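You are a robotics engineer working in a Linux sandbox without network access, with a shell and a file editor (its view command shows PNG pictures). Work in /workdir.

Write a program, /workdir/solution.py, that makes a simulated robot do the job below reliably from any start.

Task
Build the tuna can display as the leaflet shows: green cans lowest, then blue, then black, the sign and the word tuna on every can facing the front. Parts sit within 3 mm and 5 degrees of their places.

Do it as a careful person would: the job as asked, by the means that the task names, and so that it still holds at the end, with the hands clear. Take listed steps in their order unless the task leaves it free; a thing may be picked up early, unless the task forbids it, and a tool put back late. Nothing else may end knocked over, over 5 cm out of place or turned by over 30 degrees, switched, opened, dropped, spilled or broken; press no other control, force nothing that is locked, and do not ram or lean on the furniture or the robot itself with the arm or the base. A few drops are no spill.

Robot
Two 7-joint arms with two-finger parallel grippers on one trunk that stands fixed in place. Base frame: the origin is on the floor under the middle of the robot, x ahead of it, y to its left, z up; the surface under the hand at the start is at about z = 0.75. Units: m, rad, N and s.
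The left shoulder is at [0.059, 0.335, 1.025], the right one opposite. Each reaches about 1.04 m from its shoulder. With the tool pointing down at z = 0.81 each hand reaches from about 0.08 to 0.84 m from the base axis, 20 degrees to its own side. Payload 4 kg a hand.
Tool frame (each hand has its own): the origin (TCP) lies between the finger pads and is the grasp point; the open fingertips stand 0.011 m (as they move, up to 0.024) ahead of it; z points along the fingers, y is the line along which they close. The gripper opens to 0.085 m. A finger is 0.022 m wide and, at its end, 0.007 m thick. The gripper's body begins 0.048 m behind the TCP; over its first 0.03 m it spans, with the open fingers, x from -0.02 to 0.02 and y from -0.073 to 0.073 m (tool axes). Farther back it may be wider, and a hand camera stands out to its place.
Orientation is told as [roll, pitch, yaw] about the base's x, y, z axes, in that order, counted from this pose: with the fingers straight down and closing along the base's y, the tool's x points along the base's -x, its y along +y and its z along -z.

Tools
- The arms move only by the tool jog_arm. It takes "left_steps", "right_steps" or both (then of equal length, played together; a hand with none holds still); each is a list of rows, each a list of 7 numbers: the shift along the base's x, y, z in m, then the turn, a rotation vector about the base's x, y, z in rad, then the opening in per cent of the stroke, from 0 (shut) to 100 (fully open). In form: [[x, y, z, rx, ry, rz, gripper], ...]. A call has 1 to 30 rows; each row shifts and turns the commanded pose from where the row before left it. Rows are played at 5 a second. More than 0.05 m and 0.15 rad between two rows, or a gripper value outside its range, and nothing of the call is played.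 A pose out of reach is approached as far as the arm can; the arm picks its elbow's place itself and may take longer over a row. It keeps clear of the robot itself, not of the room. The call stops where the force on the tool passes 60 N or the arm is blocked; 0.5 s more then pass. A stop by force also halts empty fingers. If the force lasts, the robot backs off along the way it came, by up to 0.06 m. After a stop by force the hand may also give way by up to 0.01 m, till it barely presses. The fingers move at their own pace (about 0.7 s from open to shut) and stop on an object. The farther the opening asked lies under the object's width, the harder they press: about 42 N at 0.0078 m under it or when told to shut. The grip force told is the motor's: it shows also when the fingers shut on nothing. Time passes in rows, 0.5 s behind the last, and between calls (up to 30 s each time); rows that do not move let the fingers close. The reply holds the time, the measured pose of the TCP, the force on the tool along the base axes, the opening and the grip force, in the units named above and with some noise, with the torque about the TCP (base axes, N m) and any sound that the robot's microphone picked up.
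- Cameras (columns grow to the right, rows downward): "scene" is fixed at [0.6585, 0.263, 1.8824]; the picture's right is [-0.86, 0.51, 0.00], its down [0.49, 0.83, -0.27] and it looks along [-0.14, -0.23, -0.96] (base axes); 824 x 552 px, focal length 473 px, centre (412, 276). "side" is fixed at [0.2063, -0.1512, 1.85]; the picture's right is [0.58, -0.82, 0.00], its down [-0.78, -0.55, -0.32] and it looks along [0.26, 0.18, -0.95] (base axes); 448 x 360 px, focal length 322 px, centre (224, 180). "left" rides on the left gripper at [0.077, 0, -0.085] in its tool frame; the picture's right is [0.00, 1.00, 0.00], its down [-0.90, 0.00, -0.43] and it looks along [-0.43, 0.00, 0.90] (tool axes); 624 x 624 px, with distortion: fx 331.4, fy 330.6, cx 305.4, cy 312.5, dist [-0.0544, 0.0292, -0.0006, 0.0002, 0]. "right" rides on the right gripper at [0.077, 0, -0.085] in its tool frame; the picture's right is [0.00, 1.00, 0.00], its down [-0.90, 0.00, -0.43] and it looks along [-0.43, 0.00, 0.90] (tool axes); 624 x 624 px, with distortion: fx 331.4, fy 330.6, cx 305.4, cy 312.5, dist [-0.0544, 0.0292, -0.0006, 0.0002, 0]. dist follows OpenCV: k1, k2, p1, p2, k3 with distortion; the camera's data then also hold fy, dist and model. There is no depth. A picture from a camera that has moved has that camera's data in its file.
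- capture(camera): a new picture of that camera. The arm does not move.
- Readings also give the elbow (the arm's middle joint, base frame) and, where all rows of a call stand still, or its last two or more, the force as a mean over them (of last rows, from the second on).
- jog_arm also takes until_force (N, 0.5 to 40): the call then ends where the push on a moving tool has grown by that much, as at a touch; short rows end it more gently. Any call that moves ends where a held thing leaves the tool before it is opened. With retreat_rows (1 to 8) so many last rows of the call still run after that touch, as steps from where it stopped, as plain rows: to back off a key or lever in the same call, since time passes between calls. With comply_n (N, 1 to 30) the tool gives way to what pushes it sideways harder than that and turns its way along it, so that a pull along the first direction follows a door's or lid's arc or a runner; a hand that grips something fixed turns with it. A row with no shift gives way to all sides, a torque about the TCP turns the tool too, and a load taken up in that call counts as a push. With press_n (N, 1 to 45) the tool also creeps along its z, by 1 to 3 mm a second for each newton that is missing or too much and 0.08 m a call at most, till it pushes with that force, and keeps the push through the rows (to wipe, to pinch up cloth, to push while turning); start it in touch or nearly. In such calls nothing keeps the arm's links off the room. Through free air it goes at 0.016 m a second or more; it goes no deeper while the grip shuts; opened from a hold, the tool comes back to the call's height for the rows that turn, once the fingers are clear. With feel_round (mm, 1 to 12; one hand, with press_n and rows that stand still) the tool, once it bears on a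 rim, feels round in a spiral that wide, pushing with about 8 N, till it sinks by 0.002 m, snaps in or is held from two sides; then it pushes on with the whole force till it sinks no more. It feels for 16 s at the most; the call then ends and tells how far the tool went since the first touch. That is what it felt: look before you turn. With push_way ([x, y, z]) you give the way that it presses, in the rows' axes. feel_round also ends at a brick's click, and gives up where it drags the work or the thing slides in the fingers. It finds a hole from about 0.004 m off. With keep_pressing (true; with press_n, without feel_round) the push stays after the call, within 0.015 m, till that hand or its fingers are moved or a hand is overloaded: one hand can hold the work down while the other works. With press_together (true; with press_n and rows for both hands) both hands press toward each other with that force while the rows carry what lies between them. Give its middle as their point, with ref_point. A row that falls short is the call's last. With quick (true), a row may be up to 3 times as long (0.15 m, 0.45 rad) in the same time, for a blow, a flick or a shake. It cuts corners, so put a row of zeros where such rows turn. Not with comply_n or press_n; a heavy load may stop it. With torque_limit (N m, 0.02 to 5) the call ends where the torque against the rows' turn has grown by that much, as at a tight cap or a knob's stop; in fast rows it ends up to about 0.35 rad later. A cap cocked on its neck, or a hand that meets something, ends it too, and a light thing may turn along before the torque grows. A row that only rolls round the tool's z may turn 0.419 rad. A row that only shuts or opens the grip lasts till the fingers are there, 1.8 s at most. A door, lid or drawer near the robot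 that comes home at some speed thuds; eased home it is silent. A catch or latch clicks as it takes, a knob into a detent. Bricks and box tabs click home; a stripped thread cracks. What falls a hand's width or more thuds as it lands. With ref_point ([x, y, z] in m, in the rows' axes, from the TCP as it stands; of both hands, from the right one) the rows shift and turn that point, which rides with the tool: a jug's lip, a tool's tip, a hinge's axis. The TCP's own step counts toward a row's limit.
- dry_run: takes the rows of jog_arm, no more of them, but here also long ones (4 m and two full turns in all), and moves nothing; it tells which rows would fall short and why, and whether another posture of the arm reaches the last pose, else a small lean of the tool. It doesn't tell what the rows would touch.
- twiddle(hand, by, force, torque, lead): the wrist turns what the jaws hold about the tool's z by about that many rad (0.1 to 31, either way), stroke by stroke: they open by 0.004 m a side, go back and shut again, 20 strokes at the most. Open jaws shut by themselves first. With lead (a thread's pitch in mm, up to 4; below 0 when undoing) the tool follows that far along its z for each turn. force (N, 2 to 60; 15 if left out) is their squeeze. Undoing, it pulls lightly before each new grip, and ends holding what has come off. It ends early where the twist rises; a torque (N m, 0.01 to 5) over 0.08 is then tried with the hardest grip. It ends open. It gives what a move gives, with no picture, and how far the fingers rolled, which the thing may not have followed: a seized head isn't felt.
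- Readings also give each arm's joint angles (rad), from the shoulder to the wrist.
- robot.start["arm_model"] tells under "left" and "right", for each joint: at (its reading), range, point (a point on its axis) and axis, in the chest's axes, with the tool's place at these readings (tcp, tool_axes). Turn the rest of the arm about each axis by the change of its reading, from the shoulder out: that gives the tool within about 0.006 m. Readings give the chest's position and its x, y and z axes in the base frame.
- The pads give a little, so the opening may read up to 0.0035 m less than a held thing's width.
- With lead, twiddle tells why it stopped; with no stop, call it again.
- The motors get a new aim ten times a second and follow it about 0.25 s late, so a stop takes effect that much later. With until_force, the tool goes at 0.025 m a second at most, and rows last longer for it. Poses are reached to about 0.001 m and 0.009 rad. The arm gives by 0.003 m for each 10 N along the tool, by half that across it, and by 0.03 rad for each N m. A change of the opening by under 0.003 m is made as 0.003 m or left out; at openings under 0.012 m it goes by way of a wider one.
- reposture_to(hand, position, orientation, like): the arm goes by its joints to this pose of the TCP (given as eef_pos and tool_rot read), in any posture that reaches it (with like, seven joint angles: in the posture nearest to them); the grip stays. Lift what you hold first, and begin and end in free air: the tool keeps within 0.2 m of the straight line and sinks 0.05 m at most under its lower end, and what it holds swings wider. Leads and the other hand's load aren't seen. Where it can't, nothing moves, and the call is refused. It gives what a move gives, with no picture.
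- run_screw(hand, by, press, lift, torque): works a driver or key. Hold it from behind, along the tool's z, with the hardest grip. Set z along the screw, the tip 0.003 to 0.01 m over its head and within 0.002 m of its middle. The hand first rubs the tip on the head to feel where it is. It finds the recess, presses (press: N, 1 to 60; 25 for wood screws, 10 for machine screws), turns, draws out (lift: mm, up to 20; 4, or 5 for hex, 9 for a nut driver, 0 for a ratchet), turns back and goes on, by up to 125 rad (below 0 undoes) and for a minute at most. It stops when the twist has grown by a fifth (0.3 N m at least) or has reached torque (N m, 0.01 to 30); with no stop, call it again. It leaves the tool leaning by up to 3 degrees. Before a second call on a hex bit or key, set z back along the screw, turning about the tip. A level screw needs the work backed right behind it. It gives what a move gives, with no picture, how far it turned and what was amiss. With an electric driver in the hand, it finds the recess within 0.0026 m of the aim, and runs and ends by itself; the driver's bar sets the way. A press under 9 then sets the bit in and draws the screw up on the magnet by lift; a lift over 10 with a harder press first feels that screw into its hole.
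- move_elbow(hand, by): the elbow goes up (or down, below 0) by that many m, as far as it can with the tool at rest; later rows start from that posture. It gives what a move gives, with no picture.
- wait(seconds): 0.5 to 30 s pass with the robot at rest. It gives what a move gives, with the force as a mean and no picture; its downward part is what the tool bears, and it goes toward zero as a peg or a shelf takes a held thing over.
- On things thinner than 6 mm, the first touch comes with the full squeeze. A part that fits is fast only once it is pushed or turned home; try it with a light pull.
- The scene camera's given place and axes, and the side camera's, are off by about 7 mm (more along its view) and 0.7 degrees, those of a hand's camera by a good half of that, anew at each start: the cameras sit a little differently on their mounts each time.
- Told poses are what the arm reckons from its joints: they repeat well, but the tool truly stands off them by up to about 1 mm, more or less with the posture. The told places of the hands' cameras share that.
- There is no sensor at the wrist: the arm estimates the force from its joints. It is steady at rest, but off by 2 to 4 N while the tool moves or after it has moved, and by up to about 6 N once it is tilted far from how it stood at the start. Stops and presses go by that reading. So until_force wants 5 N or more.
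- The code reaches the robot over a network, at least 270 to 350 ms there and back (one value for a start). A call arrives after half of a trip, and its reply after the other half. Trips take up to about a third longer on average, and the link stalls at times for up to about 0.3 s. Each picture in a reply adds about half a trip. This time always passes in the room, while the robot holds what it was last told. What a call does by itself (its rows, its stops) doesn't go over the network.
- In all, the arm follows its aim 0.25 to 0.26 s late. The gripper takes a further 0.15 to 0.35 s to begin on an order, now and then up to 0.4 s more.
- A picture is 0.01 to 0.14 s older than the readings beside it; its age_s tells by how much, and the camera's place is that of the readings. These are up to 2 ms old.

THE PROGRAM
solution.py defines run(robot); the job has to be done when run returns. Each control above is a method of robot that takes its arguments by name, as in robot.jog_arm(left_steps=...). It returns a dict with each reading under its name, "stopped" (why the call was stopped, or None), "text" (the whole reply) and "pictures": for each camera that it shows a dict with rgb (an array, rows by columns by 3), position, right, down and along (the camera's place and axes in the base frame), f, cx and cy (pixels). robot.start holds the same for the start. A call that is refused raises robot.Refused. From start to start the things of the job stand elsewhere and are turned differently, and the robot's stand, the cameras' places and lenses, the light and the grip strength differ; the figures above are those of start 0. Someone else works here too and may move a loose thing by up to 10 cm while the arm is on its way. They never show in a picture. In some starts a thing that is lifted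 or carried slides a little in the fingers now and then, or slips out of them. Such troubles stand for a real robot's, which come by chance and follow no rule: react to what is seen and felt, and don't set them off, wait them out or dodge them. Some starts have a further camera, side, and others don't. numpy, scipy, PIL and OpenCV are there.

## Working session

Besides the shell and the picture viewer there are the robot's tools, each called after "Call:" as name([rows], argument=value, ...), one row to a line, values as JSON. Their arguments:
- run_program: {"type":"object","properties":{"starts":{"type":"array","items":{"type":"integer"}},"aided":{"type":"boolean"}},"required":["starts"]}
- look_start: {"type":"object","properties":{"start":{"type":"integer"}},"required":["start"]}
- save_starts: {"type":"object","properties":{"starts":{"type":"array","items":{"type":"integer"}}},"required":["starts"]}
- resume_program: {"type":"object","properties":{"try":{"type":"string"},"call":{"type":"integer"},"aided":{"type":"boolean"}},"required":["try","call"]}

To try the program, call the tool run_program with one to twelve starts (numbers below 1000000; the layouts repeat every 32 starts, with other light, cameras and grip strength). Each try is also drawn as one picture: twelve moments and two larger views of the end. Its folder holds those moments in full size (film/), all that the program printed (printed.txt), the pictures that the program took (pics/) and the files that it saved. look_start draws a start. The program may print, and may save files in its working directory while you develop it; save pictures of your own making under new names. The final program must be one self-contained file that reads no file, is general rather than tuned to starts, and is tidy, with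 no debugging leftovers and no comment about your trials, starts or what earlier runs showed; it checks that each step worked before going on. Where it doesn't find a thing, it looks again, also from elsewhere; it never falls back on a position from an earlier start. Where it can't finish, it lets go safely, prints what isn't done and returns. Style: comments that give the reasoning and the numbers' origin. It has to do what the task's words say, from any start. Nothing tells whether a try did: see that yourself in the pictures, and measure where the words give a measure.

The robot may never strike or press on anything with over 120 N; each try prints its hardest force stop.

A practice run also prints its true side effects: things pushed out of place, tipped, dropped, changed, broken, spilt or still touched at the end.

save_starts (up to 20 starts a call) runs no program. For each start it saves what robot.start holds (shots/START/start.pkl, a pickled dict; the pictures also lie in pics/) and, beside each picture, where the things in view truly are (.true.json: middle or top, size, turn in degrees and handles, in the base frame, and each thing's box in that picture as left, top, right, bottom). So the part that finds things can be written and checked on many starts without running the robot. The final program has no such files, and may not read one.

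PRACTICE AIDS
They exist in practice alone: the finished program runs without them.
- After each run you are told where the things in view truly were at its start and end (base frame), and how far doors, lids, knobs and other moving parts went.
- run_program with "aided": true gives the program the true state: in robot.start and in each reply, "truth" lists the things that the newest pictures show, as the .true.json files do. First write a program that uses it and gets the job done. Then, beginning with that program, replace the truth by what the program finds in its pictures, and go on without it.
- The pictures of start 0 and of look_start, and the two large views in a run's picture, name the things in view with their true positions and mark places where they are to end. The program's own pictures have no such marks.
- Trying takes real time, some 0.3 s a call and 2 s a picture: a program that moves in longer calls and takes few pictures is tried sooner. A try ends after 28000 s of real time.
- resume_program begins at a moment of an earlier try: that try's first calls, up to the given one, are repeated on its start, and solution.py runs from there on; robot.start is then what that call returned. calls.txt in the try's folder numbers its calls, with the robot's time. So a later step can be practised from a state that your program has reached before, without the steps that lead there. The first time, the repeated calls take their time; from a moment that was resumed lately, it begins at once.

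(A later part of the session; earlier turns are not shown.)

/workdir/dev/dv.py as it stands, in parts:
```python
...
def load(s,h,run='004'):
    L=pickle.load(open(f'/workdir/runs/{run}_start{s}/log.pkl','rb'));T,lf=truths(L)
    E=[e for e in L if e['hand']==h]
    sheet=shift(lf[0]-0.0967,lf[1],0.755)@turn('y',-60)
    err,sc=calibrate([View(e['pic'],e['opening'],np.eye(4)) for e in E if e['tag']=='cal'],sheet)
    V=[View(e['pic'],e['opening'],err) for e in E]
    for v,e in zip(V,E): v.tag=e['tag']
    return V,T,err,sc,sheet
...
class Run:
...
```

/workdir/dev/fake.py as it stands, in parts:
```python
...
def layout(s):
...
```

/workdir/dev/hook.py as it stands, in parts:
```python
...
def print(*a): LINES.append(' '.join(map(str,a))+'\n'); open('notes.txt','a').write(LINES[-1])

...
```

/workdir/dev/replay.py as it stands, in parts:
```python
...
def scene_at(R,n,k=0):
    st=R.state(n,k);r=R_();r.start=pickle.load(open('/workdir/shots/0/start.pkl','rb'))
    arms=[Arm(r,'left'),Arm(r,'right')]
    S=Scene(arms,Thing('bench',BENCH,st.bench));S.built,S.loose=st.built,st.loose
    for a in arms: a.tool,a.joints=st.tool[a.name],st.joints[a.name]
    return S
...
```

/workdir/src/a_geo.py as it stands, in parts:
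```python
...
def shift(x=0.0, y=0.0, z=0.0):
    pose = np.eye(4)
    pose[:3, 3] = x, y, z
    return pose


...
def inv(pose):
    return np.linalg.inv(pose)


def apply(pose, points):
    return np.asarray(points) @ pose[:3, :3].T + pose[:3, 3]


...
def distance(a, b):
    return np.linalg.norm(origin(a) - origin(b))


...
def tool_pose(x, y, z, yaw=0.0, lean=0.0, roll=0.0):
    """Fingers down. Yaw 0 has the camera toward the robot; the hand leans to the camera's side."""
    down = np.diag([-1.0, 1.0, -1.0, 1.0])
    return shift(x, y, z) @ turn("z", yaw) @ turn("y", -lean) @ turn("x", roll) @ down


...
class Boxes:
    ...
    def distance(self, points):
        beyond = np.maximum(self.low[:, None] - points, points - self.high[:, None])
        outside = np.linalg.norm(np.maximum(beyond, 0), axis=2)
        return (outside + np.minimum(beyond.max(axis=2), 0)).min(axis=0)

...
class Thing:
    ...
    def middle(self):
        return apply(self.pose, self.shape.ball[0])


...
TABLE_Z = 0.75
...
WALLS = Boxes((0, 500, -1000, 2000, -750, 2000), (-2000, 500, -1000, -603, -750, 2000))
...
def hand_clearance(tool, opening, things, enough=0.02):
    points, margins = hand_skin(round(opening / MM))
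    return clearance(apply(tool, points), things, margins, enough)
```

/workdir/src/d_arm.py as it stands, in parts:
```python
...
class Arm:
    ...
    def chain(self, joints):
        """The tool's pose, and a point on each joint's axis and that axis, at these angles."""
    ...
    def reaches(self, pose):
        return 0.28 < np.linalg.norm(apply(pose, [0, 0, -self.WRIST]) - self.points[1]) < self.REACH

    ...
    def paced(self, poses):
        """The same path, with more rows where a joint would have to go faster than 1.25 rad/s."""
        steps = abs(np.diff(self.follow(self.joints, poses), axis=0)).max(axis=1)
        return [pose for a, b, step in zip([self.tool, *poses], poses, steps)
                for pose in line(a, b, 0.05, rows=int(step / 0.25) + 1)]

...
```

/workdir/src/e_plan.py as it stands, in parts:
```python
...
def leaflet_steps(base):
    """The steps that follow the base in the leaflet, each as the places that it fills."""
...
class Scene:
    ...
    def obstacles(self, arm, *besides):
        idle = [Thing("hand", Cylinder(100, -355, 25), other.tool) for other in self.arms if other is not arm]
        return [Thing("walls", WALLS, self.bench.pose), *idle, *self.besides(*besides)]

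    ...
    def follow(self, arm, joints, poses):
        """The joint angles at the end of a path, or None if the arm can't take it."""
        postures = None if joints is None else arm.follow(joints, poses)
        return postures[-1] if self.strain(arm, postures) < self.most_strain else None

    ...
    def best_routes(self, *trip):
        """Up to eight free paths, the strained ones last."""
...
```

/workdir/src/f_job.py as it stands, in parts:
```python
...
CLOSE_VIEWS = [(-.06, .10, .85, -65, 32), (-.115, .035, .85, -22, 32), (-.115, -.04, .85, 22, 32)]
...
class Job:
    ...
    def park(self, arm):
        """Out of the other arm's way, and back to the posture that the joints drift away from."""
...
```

```bash
cd /workdir && cat dev/dv.py dev/replay.py dev/fake.py
```

```text
import sys; sys.path.insert(0,'/workdir/src')
import pickle,time
from c_find import *
from mont import mont
np.set_printoptions(precision=2,suppress=True,linewidth=200)
NAMES={'display base':'base','display post':'post','small sweet corn can':'green can','small spring water can':'blue can','small hot pepper can':'black can','long shelf':'long shelf','short shelf':'short shelf','display sign':'sign'}
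def true_thing(t):
    k=NAMES[t['name']];P=shift(*t['centre'][:2],t['foot_top_z'][0])@turn('z',t['yaw']+90)
    if k=='base':P=P@shift(0.034)
    if 'shelf' in k:P=P@shift(0.035)
    if k=='post':P=shift(*t['centre'])@turn('z',t['yaw']+90)@turn('y',t['tilt'])
    return part(k,P)
def truths(E):
    o={}
    for e in E:
        for t in e['truth']: o[t['name'],tuple(t['centre'])]=t
    lf=[t for t in o.values() if t['name']=='leaflet']
    return [true_thing(t) for t in o.values() if t['name'] in NAMES],lf[0]['centre'] if lf else None
def overlay(view,things,others=(),scale=4,pad=12,gamma=0.7,size=None,draw=True):
    U=[]
    for t in things:
        p,_=t.shape.edges(apply(inv(t.pose),view.eye));p=apply(t.pose,p);p=p[view.sees(p,[o for o in others if o is not t])];U.append(view.project(p))
    U=np.concatenate(U)
    if not len(U): return np.zeros((10,10,3),np.uint8)
    lo=np.maximum(U.min(0)-pad,0).astype(int);hi=np.minimum(U.max(0)+pad,624).astype(int)
    if size: scale=size/max(hi-lo)
    im=(255*(view.rgb[lo[1]:hi[1],lo[0]:hi[0]]/255)**gamma).astype(np.uint8)
    im=cv2.resize(im,None,fx=scale,fy=scale,interpolation=cv2.INTER_CUBIC)
    if draw:
        for u in U: cv2.circle(im,tuple(np.rint(((u-lo+0.5)*scale-0.5)*16).astype(int)),16,(255,0,0),-1,cv2.LINE_AA,4)
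    return np.ascontiguousarray(im[::-1,::-1])
def load(s,h,run='004'):
    L=pickle.load(open(f'/workdir/runs/{run}_start{s}/log.pkl','rb'));T,lf=truths(L)
    E=[e for e in L if e['hand']==h]
    sheet=shift(lf[0]-0.0967,lf[1],0.755)@turn('y',-60)
    err,sc=calibrate([View(e['pic'],e['opening'],np.eye(4)) for e in E if e['tag']=='cal'],sheet)
    V=[View(e['pic'],e['opening'],err) for e in E]
    for v,e in zip(V,E): v.tag=e['tag']
    return V,T,err,sc,sheet
SETS=[(s,h) for s in(1,4,10,13) for h in('left','right') if (s,h)!=(10,'right')]
import os
def quick(s,h):
    L=pickle.load(open(f'/workdir/runs/004_start{s}/log.pkl','rb'));T,lf=truths(L)
    err,sc=pickle.load(open('/workdir/dev/cal.pkl','rb'))[s,h]
    V=[]
    for e in L:
        if e['hand']==h: v=View(e['pic'],e['opening'],err);v.tag=e['tag'];v.T=truths([e])[0];V.append(v)
    return V,T,lf
from PIL import Image
import glob
class Run:
    def __init__(s,name):
        s.dir=glob.glob(f'/workdir/runs/{name}*')[0] if not os.path.isdir(f'/workdir/runs/{name}') else f'/workdir/runs/{name}';s.log=pickle.load(open(s.dir+'/log.pkl','rb'))
        s.pics={e[1]:e for e in s.log if e[0]=='pic'};s.states=[e for e in s.log if e[0]=='state']
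        s.files=dict(zip(s.pics,sorted((f for f in glob.glob(s.dir+'/pics/*.png') if '/000_' not in f),key=lambda f:int(f.split('/')[-1].split('_')[0]))))
        s.err={h:s.states[-1][6][i][0] for i,h in enumerate(('left','right'))}
    def view(s,n):
        _,_,h,p,op,tr=s.pics[n];p=dict(p,rgb=np.array(Image.open(s.files[n]).convert('RGB')))
        v=View(p,op,s.err[h]);v.T=truths([{'truth':tr}])[0] if tr else [];v.truth=tr;v.name=h;return v
    def state(s,n,k=0):
        e=[e for e in s.states if e[1]>=n][k]
        class O:pass
        o=O();o.tag=e[2];o.bench=e[3];o.built=[part(*t) for t in e[4]];o.loose=[part(*t) for t in e[5]];o.tool={h:e[6][i][1] for i,h in enumerate(('left','right'))};o.joints={h:e[6][i][2] for i,h in enumerate(('left','right'))};o.found=[part(*t) for t in e[7] if t[0] in SHAPES];o.leaflet=Thing('leaflet',LEAFLET,o.bench@SHEET);return o
    def show(s,ns,cols=4,scale=0.7,out='m.png'):
        ims=[]
        for n in ns:
            im=np.ascontiguousarray((255*(s.view(n).rgb/255)**0.75).astype(np.uint8)[::-1,::-1]);cv2.putText(im,str(n),(5,25),0,0.8,(255,255,0),2);ims.append(im)
        mont(ims,cols,out,scale)
def picks(prefix,kinds=CANS):
    """(name, call, views, fitted thing, others, true centre) for each pick"""
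    for d in sorted(glob.glob(f'/workdir/runs/{prefix}*')):
        R=Run(d.split('/')[-1])
        for e in R.states:
            if e[2]=='pick' and e[7][0][0] in kinds:
                V=[R.view(n) for n in [n for n in R.pics if n<=e[1]][-3:]];t=part(*e[7][0]);st=R.state(e[1])
                oth=[o for o in st.loose+st.built if distance(o.pose,t.pose)>0.01]
                c=min((np.array(u['centre']) for u in V[-1].truth),key=lambda c:np.linalg.norm(c-t.middle))
                yield d.split('start')[-1]+V[0].name[0],e[1],V,t,oth,c
from fake import *
def scene_at(R,n,k=0):
    st=R.state(n,k);r=R_();r.start=pickle.load(open('/workdir/shots/0/start.pkl','rb'))
    arms=[Arm(r,'left'),Arm(r,'right')]
    S=Scene(arms,Thing('bench',BENCH,st.bench));S.built,S.loose=st.built,st.loose
    for a in arms: a.tool,a.joints=st.tool[a.name],st.joints[a.name]
    return S
class R_: pass
def why(S,a,t,g):
    tool=t.pose@g.before;out=[]
    for T,op in [(tool,g.opening),(tool@shift(z=-APPROACH),g.opening),(S.lift(t.pose)@tool,g.width)]:
        if not a.reaches(T): out.append('reach')
        for o in S.obstacles(a,t)+[S.bench]:
            c=hand_clearance(T,op,[o])
            if c<0: out.append(f'{o.kind}{c*1000:.1f}')
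    return out
import sys; sys.path.insert(0,'/workdir/src')
from dv import *
from e_plan import *
import json,glob
class R: pass
def layout(s):
    r=R();r.start=pickle.load(open(f'/workdir/shots/{s}/start.pkl','rb'))
    T,lf=truths([{'truth':json.load(open(f))['things']} for f in glob.glob(f'/workdir/shots/{s}/pics/*.true.json')])
    base=[t for t in T if t.kind=='base'][0]
    if lf: B=Thing('bench',BENCH,shift(lf[0]+.0995,lf[1],.75))
    else: B=Thing('bench',BENCH,shift(*{3:(.9155,-.09),7:(.9155,-.04),11:(.8655,.01),12:(.9655,.01)}[s],.75))
    arms=[Arm(r,'left'),Arm(r,'right')]
    S=Scene(arms,B);S.built=[base];S.loose=[t for t in T if t is not base]
    return S
def park(a):
    a.tool=tool_pose(0.36,a.side*0.33,1.08,a.side*20,0)
    q=np.array(a.POSTURE);a.joints=a.follow(q,line(a.chain(q)[0],a.tool))[-1]
def describe(p):
    z=-p[:3,2];return f'yaw{yaw_of(p):.0f} lean{np.degrees(np.arccos(z[2])):.0f}@{np.degrees(np.arctan2(z[1],z[0])):.0f}'
def sim(s,verbose=False,prep=None):
    S=layout(s)
    if prep: prep(S)
    base=S.built[0];out=[]
    for a in S.arms: park(a)
    def install(goal):
        kind=goal.seated.kind
        t0=time.time();legs=0
        if not any(t.kind==kind for t in S.loose):
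            out.append(kind+' absent');t=part(kind,goal.pose());S.built.append(t);return t
        for k in range(5):
            p=S.choose(goal)
            if p is None: break
            a,t,g=p.arm,p.thing,p.grip
            pick,put=t.pose@g.before,p.place.pose()@g.held;near,lifted=pick@shift(z=-APPROACH),shift(z=LIFT)@pick;over=shift(z=p.place.depth+HOVER)@put
            p1=next(S.best_routes(a,a.joints,a.tool,near,g.opening));j=a.follow(a.joints,p1)[-1];j1=S.follow(a,j,line(near,pick));j=S.follow(a,j1,line(pick,lifted))
            p2=next(S.best_routes(a,j,lifted,over,g.width,t,t.at(inv(g.held))));j=a.follow(j,p2)[-1];j2=S.follow(a,j,line(over,put))
            Q=a.follow(a.joints,p1+line(near,pick)+line(pick,lifted)+p2+line(over,put))
            if verbose: print(kind,a.name,describe(pick),'->',describe(put),len(p1),len(p2),f'zmax {max(x[2,3] for x in p2):.2f} gaps {S.room_to_pick(a,t,g)*1e3:.0f} {S.room_to_place(a,t,p.place,g)*1e3:.0f} q6min {abs(Q[:,5]).min():.2f}',j1[2:],j2[2:])
            t.pose=p.place.pose();legs+=1
            a.tool=put@shift(z=-APPROACH);a.joints=S.follow(a,j2,line(put,a.tool))
            park(a)
            if p.place is goal: break
        else: p=None
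        if p is None: t=[t for t in S.loose if t.kind==kind][0];t.pose=goal.pose()
        out.append(f"{kind[:3]}:{legs if p else 'FAIL'}({time.time()-t0:.0f})")
        S.loose.remove(t);S.built.append(t);return t
    for step in leaflet_steps(base):
        for goal in step: install(goal)
    print(s,*out,flush=True)
if __name__=='__main__':
    for s in sys.argv[1:]: sim(int(s),len(sys.argv)<=3)
```

```bash
cd /workdir && for s in 36 9 37 2; do echo == $s; grep -n -B6 -A3 -m1 "STOP\|EXTRA.*leant" runs/015_start$s/notes.txt | cut -c1-220; done; python3 - <<'E'
import pickle,numpy as np
s=pickle.load(open('/workdir/shots/0/start.pkl','rb'))
m=s['arm_model']['right']
for k,v in m.items(): print(k,np.round(v,3).tolist() if not isinstance(v,str) else v)
E
```

```text
== 36
10-94/92 t189 PLAN post right base -0.00 56.00 30.00
11-104/104 t212 pick 0.93 post err[-1.3 0.5 -0.2] 0.7d
12-105/104 t214 gripped 30.00 [1.0 -0.2 -1.3]
13-107/107 t216 centred 0.93 post err[-1.1 -0.0 -0.5] -0.1d [0.7 -0.3 -0.3][0.1 -0.1 0.0]
14-   TESTDROP 110 post 0 30
15-dropped
16:   STOP 118 stopped in row 27 (right hand): the arm was blocked; the commanded pose is now the measured one stopped in row 27 [1.7, 0.0, -0.6] 1.314
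17-   EXTRA 118 {'the right forearm leant on something, up to 18 N': ''}
18-The right arm was stopped in row 27 (right hand): the arm was blocked; the commanded pose is now the measured one.
19-   EXTRA 120 {'the right forearm leant on something, up to 12 N': ''}
== 9
48-200/198 t459 PLAN sign right post -90.00 30.00 24.00
49-210/210 t475 pick 0.92 sign err[-0.5 -0.1 -0.0] -0.1d
50-211/210 t479 gripped 23.90 [-0.2 1.0 2.7]
51-213/213 t480 centred 0.80 sign err[-0.6 -0.9 1.6] -0.3d tilt20 [-0.1 0.8 -0.6][-0.1 -0.0 -0.2]
52-   TESTDROP 216 sign 0 24
53-dropped
54:   STOP 225 stopped in row 9 (right hand): the arm was blocked; the commanded pose is now the measured one stopped in row 9  [0.6, 1.0, 0.7] 1.452
55-   EXTRA 225 {'the right forearm leant on something, up to 19 N': ''}
56-The right arm was stopped in row 9 (right hand): the arm was blocked; the commanded pose is now the measured one.
57-   STOP 231 stopped in row 9 (right hand): the arm was blocked; the commanded pose is now the measured one stopped in row 9  [-0.4, 1.7, 0.8] 1.45
== 37
10-94/92 t179 PLAN post right base -0.00 65.00 30.00
11-104/104 t205 pick 0.94 post err[-1.2 -0.2 -0.6] -0.4d
12-105/104 t208 gripped 29.90 [0.9 0.5 0.4]
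13-107/107 t209 centred 0.95 post err[-1.0 -0.5 -0.7] -0.3d [0.8 -0.3 -1.0][0.3 -0.1 0.0]
14-   TESTDROP 110 post 0 34
15-dropped
16:   STOP 118 stopped in row 27 (right hand): the arm was blocked (forearm on something outside); the commanded pose is now  stopped in row 27 [1.1, 0.8, 0.8] 1.21
17-   EXTRA 118 {'the right forearm leant on something, up to 53 N': ''}
18-The right arm was stopped in row 27 (right hand): the arm was blocked (forearm on something outside); the commanded pose is now the measured one.
19-   EXTRA 120 {'the right forearm leant on something, up to 10 N': ''}
== 2
10-94/92 t178 PLAN post right base -0.00 48.00 30.00
11-105/105 t206 pick 0.94 post err[-1.3 0.3 -0.4] 0.1d
12-106/105 t210 gripped 30.10 [0.8 0.9 0.9]
13-108/108 t211 centred 0.95 post err[-1.0 0.6 -0.7] 0.1d [0.1 -0.2 -0.2][-0.3 -0.1 0.0]
14-   TESTDROP 111 post 0 29
15-dropped
16:   STOP 120 stopped in row 25 (right hand): the arm was blocked; the commanded pose is now the measured one stopped in row 25 [0.4, -0.1, 0.1] 1.18
17-   EXTRA 120 {'the right forearm leant on something, up to 24 N': ''}
18-The right arm was stopped in row 25 (right hand): the arm was blocked; the commanded pose is now the measured one.
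19-   EXTRA 122 {'the right forearm leant on something, up to 8 N': ''}
at [-0.466, 0.545, -1.114, 1.477, 0.49, 1.421, 2.48]
range [[-3.054, 3.054], [-2.199, 2.199], [-3.054, 3.054], [0.035, 2.531], [-3.054, 3.054], [-2.042, 2.042], [-3.054, 3.054]]
point [[0.06, -0.33, -0.128], [0.058, -0.335, 0.0], [0.152, -0.39, 0.18], [0.246, -0.434, 0.363], [0.406, -0.302, 0.335], [0.488, -0.238, 0.32], [0.489, -0.238, 0.152]]
axis [[0.0, 0.0, 1.0], [0.449, 0.893, 0.0], [-0.463, 0.233, -0.855], [-0.488, 0.739, 0.465], [-0.78, -0.608, 0.147], [-0.614, 0.789, -0.001], [-0.002, -0.0, 1.0]]Traceback (most recent call last):
  File "<stdin>", line 4, in <module>
    return _wrapfunc(a, 'round', decimals=decimals, out=out)
    return _wrapit(obj, method, *args, **kwds)
    result = getattr(arr, method)(*args, **kwds)
numpy._core._exceptions._UFuncOutputCastingError: Cannot cast ufunc 'multiply' output from dtype('float64') to dtype('bool') with casting rule 'same_kind'
```

View /workdir/runs/015_start36/film.png

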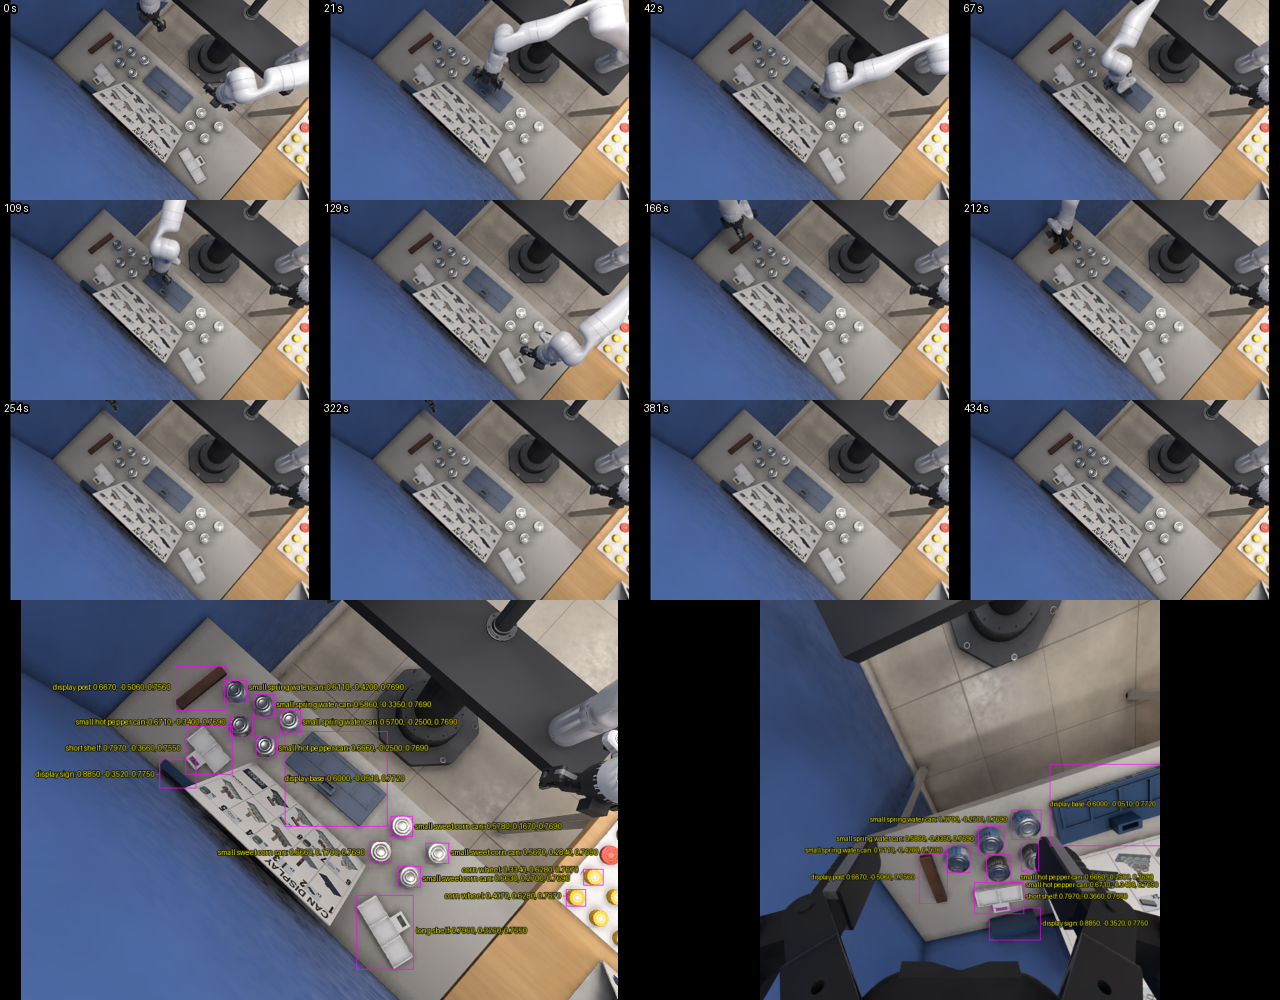

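```bash
cd /workdir && sed -n 116,121p runs/015_start36/calls.txt | cut -c1-400; cat > dev/tfore.py <<'E'
from replay import *
import f_job
for name,n,row in (('015_start36',107,27),('015_start37',107,27),('015_start2',108,25),('015_start9',213,9)):
    R=Run(name);S=scene_at(R,n)
    a=S.arms[1];[park(x) for x in S.arms]
    t=[t for t in S.loose if t.kind==('sign' if name.endswith('t9') else 'post')][0]
    print(name,S.bench.pose[:3,3],t.pose[:3,3])
    frame=shift(*t.pose[:2,3],TABLE_Z+.06)
    for x,y,z,yaw,lean in f_job.CLOSE_VIEWS[:1]:
        pose=frame@tool_pose(x,a.side*y,z-TABLE_Z,a.side*yaw,lean)
        p=next(S.best_routes(a,a.joints,a.tool,pose,.085),None)
        if p is None: print('none');continue
        p=a.paced(p);Q=a.follow(a.joints,p)
        for i,q in list(enumerate(Q))[::3]:
            P=a.chain(q)[1]
            print(i,len(Q),q,WALLS.distance(apply(inv(S.bench.pose),P))[3:]*1000)
E
cd dev && python3 tfore.py
```

```text
116 234.0 s jog_arm
117 234.6 s dry_run
118 240.8 s jog_arm
119 241.2 s dry_run
120 247.1 s jog_arm
121 247.6 s dry_run
015_start36 [ 0.91 -0.04  0.75] [ 0.66 -0.51  0.76]
0 40 [-0.   -0.02  0.    1.77 -0.    1.39  2.8 ] [306.1  311.57 311.31 311.52]
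3 40 [-0.06  0.02  0.06  1.78 -0.04  1.34  2.54] [305.63 289.27 277.92 284.63]
6 40 [-0.1   0.07  0.11  1.77 -0.09  1.29  2.29] [303.1  266.36 244.7  257.91]
9 40 [-0.14  0.12  0.17  1.75 -0.16  1.25  2.04] [298.54 242.78 211.53 231.21]
12 40 [-0.17  0.19  0.23  1.73 -0.23  1.23  1.79] [292.13 218.62 178.44 204.55]
15 40 [-0.2   0.26  0.3   1.69 -0.31  1.23  1.54] [284.07 193.95 145.43 177.93]
18 40 [-0.22  0.34  0.36  1.65 -0.4   1.24  1.29] [274.48 168.83 112.55 151.38]
21 40 [-0.24  0.42  0.43  1.59 -0.49  1.27  1.02] [263.3  143.26  79.79 124.89]
24 40 [-0.27  0.51  0.49  1.52 -0.58  1.31  0.75] [250.35 117.19  47.2   98.49]
27 40 [-0.29  0.6   0.54  1.45 -0.68  1.37  0.46] [235.31  90.54  14.78  72.17]
30 40 [-0.33  0.7   0.6   1.36 -0.77  1.44  0.15] [217.83  63.19 -17.44  45.96]
33 40 [-0.36  0.8   0.64  1.25 -0.86  1.51 -0.19] [197.58  35.06 -49.44  19.85]
36 40 [-0.41  0.89  0.67  1.13 -0.95  1.59 -0.54] [174.29   6.07 -81.21  -6.15]
39 40 [-0.46  0.99  0.69  0.99 -1.03  1.66 -0.93] [ 147.63  -23.87 -112.71  -32.01]
015_start37 [0.87 0.01 0.75] [ 0.67 -0.43  0.76]
0 40 [-0.   -0.02  0.    1.77 -0.    1.39  2.8 ] [257.96 263.44 263.18 263.39]
3 40 [-0.05  0.02  0.05  1.77 -0.04  1.33  2.53] [257.54 244.9  235.44 242.16]
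6 40 [-0.08  0.07  0.09  1.77 -0.09  1.29  2.26] [255.5  225.91 207.86 221.08]
9 40 [-0.11  0.12  0.15  1.76 -0.15  1.25  1.99] [252.05 206.46 180.33 200.02]
12 40 [-0.14  0.18  0.2   1.74 -0.22  1.22  1.72] [247.45 186.66 152.87 179.  ]
15 40 [-0.15  0.25  0.26  1.71 -0.3   1.2   1.46] [241.95 166.61 125.5  158.01]
18 40 [-0.17  0.32  0.32  1.67 -0.38  1.2   1.2 ] [235.64 146.35  98.24 137.09]
21 40 [-0.18  0.39  0.39  1.63 -0.47  1.22  0.93] [228.5  125.9   71.13 116.24]
24 40 [-0.19  0.47  0.45  1.58 -0.57  1.25  0.66] [220.35 105.21  44.17  95.46]
27 40 [-0.21  0.55  0.5   1.52 -0.66  1.29  0.37] [210.88  84.19  17.39  74.78]
30 40 [-0.23  0.64  0.56  1.45 -0.76  1.35  0.07] [199.73  62.72  -9.2   54.19]
33 40 [-0.25  0.73  0.6   1.37 -0.85  1.41 -0.25] [186.51  40.71 -35.57  33.7 ]
36 40 [-0.28  0.82  0.64  1.28 -0.93  1.48 -0.59] [170.93  18.06 -61.71  13.32]
39 40 [-0.32  0.91  0.67  1.18 -1.02  1.54 -0.94] [152.75  -5.29 -87.59  -6.93]
015_start2 [0.86 0.06 0.75] [ 0.71 -0.38  0.76]
0 40 [-0.   -0.02  0.    1.77 -0.    1.39  2.8 ] [208.07 213.55 213.28 213.5 ]
3 40 [-0.04  0.03  0.04  1.77 -0.04  1.33  2.51] [207.61 197.67 189.58 196.31]
6 40 [-0.07  0.08  0.08  1.76 -0.09  1.28  2.23] [205.76 181.43 166.05 179.27]
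9 40 [-0.09  0.13  0.13  1.74 -0.15  1.24  1.95] [202.92 164.88 142.56 162.25]
12 40 [-0.1   0.2   0.18  1.72 -0.22  1.21  1.67] [199.46 148.15 119.13 145.27]
15 40 [-0.11  0.26  0.24  1.69 -0.3   1.2   1.4 ] [195.64 131.36  95.8  128.32]
18 40 [-0.12  0.33  0.3   1.65 -0.38  1.19  1.13] [191.53 114.53  72.58 111.44]
21 40 [-0.12  0.4   0.36  1.61 -0.47  1.2   0.85] [187.05  97.67  49.5   94.62]
24 40 [-0.13  0.48  0.42  1.56 -0.57  1.23  0.57] [181.93  80.69  26.57  77.88]
27 40 [-0.14  0.56  0.48  1.5  -0.67  1.26  0.28] [175.78  63.47   3.83  61.23]
30 40 [-0.15  0.64  0.53  1.43 -0.76  1.31 -0.03] [168.16  45.89 -18.72  44.68]
33 40 [-0.17  0.73  0.57  1.36 -0.85  1.37 -0.35] [158.6   27.8  -41.06  28.22]
36 40 [-0.2   0.82  0.61  1.27 -0.94  1.42 -0.69] [146.69   9.07 -63.16  11.88]
39 40 [-0.23  0.9   0.64  1.17 -1.03  1.48 -1.04] [132.13 -10.38 -85.01  -4.34]
015_start9 [0.92 0.11 0.75] [ 0.86 -0.21  0.75]
0 40 [-0.   -0.02  0.    1.77 -0.    1.39  2.8 ] [158.35 163.82 163.56 163.77]
3 40 [-0.02  0.05  0.02  1.74 -0.04  1.33  2.47] [157.96 156.64 152.93 159.68]
6 40 [-0.02  0.13  0.05  1.7  -0.09  1.28  2.15] [157.4  149.51 142.46 155.69]
9 40 [-0.01  0.2   0.1   1.66 -0.15  1.24  1.83] [157.63 142.67 132.02 151.72]
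12 40 [ 0.01  0.28  0.15  1.6  -0.22  1.22  1.52] [159.12 136.28 121.65 147.78]
15 40 [ 0.02  0.36  0.2   1.54 -0.3   1.2   1.22] [161.84 130.36 111.35 143.89]
18 40 [ 0.04  0.44  0.27  1.48 -0.39  1.2   0.91] [165.39 124.79 101.17 140.06]
21 40 [ 0.05  0.53  0.32  1.4  -0.49  1.21  0.6 ] [169.08 119.35  91.13 136.29]
24 40 [ 0.06  0.62  0.38  1.31 -0.59  1.24  0.29] [172.03 113.76  81.24 132.6 ]
27 40 [ 0.06  0.71  0.43  1.22 -0.69  1.27 -0.04] [173.25 107.7   71.53 129.  ]
30 40 [ 0.05  0.8   0.47  1.11 -0.79  1.31 -0.39] [171.69 100.82  62.01 125.5 ]
33 40 [ 0.03  0.9   0.51  0.98 -0.89  1.36 -0.76] [166.3   92.79  52.72 122.09]
36 40 [-0.    1.01  0.53  0.82 -0.97  1.4  -1.16] [155.91  83.24  43.66 118.8 ]
39 40 [-0.05  1.12  0.55  0.62 -1.05  1.45 -1.59] [138.43  71.48  34.86 115.48]
```

```bash
cd /workdir && cat runs/*/notes.txt | grep STOP | sed 's/.*STOP [0-9]* //; s/row [0-9]*//; s/(left hand)//; s/(right hand)//' | cut -c1-85 | sort | uniq -c | sort -rn | head; cat dev/ed.py; cat > dev/tviews.py <<'E'
from replay import *
import f_job as F
for s in range(16):
    S=layout(s);[park(a) for a in S.arms];out=[]
    base=S.built[0]
    def chk(name,spots,frame):
        for a in S.arms:
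            for i,(x,y,z,yaw,lean) in enumerate(spots):
                p=frame@tool_pose(x,a.side*y,z-TABLE_Z,a.side*yaw,lean)
                g={o.kind:hand_clearance(p,.085,[o]) for o in S.obstacles(a)+[S.bench]};k=min(g,key=g.get)
                if g[k]<0.002: out.append(f'{name}{i}{a.name[0]}:{k[:5]}{g[k]*1000:.0f}')
                if not a.reaches(p): out.append(f'{name}{i}{a.name[0]}:R')
    for n in ('LEAFLET','TABLE','MORE_TABLE','MIDDLE'): chk(n[:2],getattr(F,n+'_VIEWS'),S.bench.pose)
    for k,st in enumerate(leaflet_steps(base)):
        S.built+=[p.seated for p in st]
        chk(f'C{k}.',F.CLOSE_VIEWS,shift(*base.pose[:2,3],st[0].seated.middle[2]))
    chk('Crec.',F.CLOSE_VIEWS,shift(*base.pose[:2,3],TABLE_Z+.06))
    for n in ('TABLE','MORE_TABLE','MIDDLE'): chk('end'+n[:2],getattr(F,n+'_VIEWS'),S.bench.pose)
    print(s,*out)
E
cd dev && python3 tviews.py
```

```text
     37 stopped in  : the arm was blocked; the commanded pose is now the measured one stopped
     23 stopped in  : the held thing left the tool; the commanded pose is now the measured on
     23 stopped in  : the arm was blocked (forearm on something outside); the commanded pose 
def edit(p,*pairs):
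    """pairs: (old,new) or ((from,up_to_or_None),new)"""
    p='/workdir/'+p;s=open(p).read()
    for a,b in pairs:
        if isinstance(a,tuple):
            i=s.index(a[0]);j=s.index(a[1],i) if a[1] else len(s);s=s[:i]+b+s[j:]
        else:
            assert s.count(a)==1,(a,s.count(a));s=s.replace(a,b)
    open(p,'w').write(s)
0
1 C0.2r:hand-3 C1.2r:hand-3 C2.2r:hand-3 C3.2r:hand-3 C4.2r:hand-3 C5.2r:hand-3 C6.2r:hand-3 Crec.2r:hand-3
2 C0.2r:hand-5 C1.2r:hand-5 C2.2r:hand-5 C3.2r:hand-5 C4.2r:hand-5 C5.2r:hand-5 C6.2r:hand-5 Crec.2r:hand-5
3 C0.2l:hand-43 C1.2l:hand-43 C2.2l:hand-43 C3.2l:hand-43 C4.2l:hand-43 C5.2l:hand-43 C6.2l:hand-43 Crec.2l:hand-43
4
5
6
7
8
9 LE2r:R C0.2r:hand-54 C1.2r:hand-54 C2.2r:hand-54 C3.2r:hand-54 C4.2r:hand-54 C5.2r:hand-54 C6.2r:hand-54 Crec.2r:hand-54
10 C0.2l:hand-42 C1.2l:hand-42 C2.2l:hand-42 C3.2l:hand-42 C4.2l:hand-42 C5.2l:hand-42 C6.2l:hand-42 Crec.2l:hand-42
11
12
13
14
15
```

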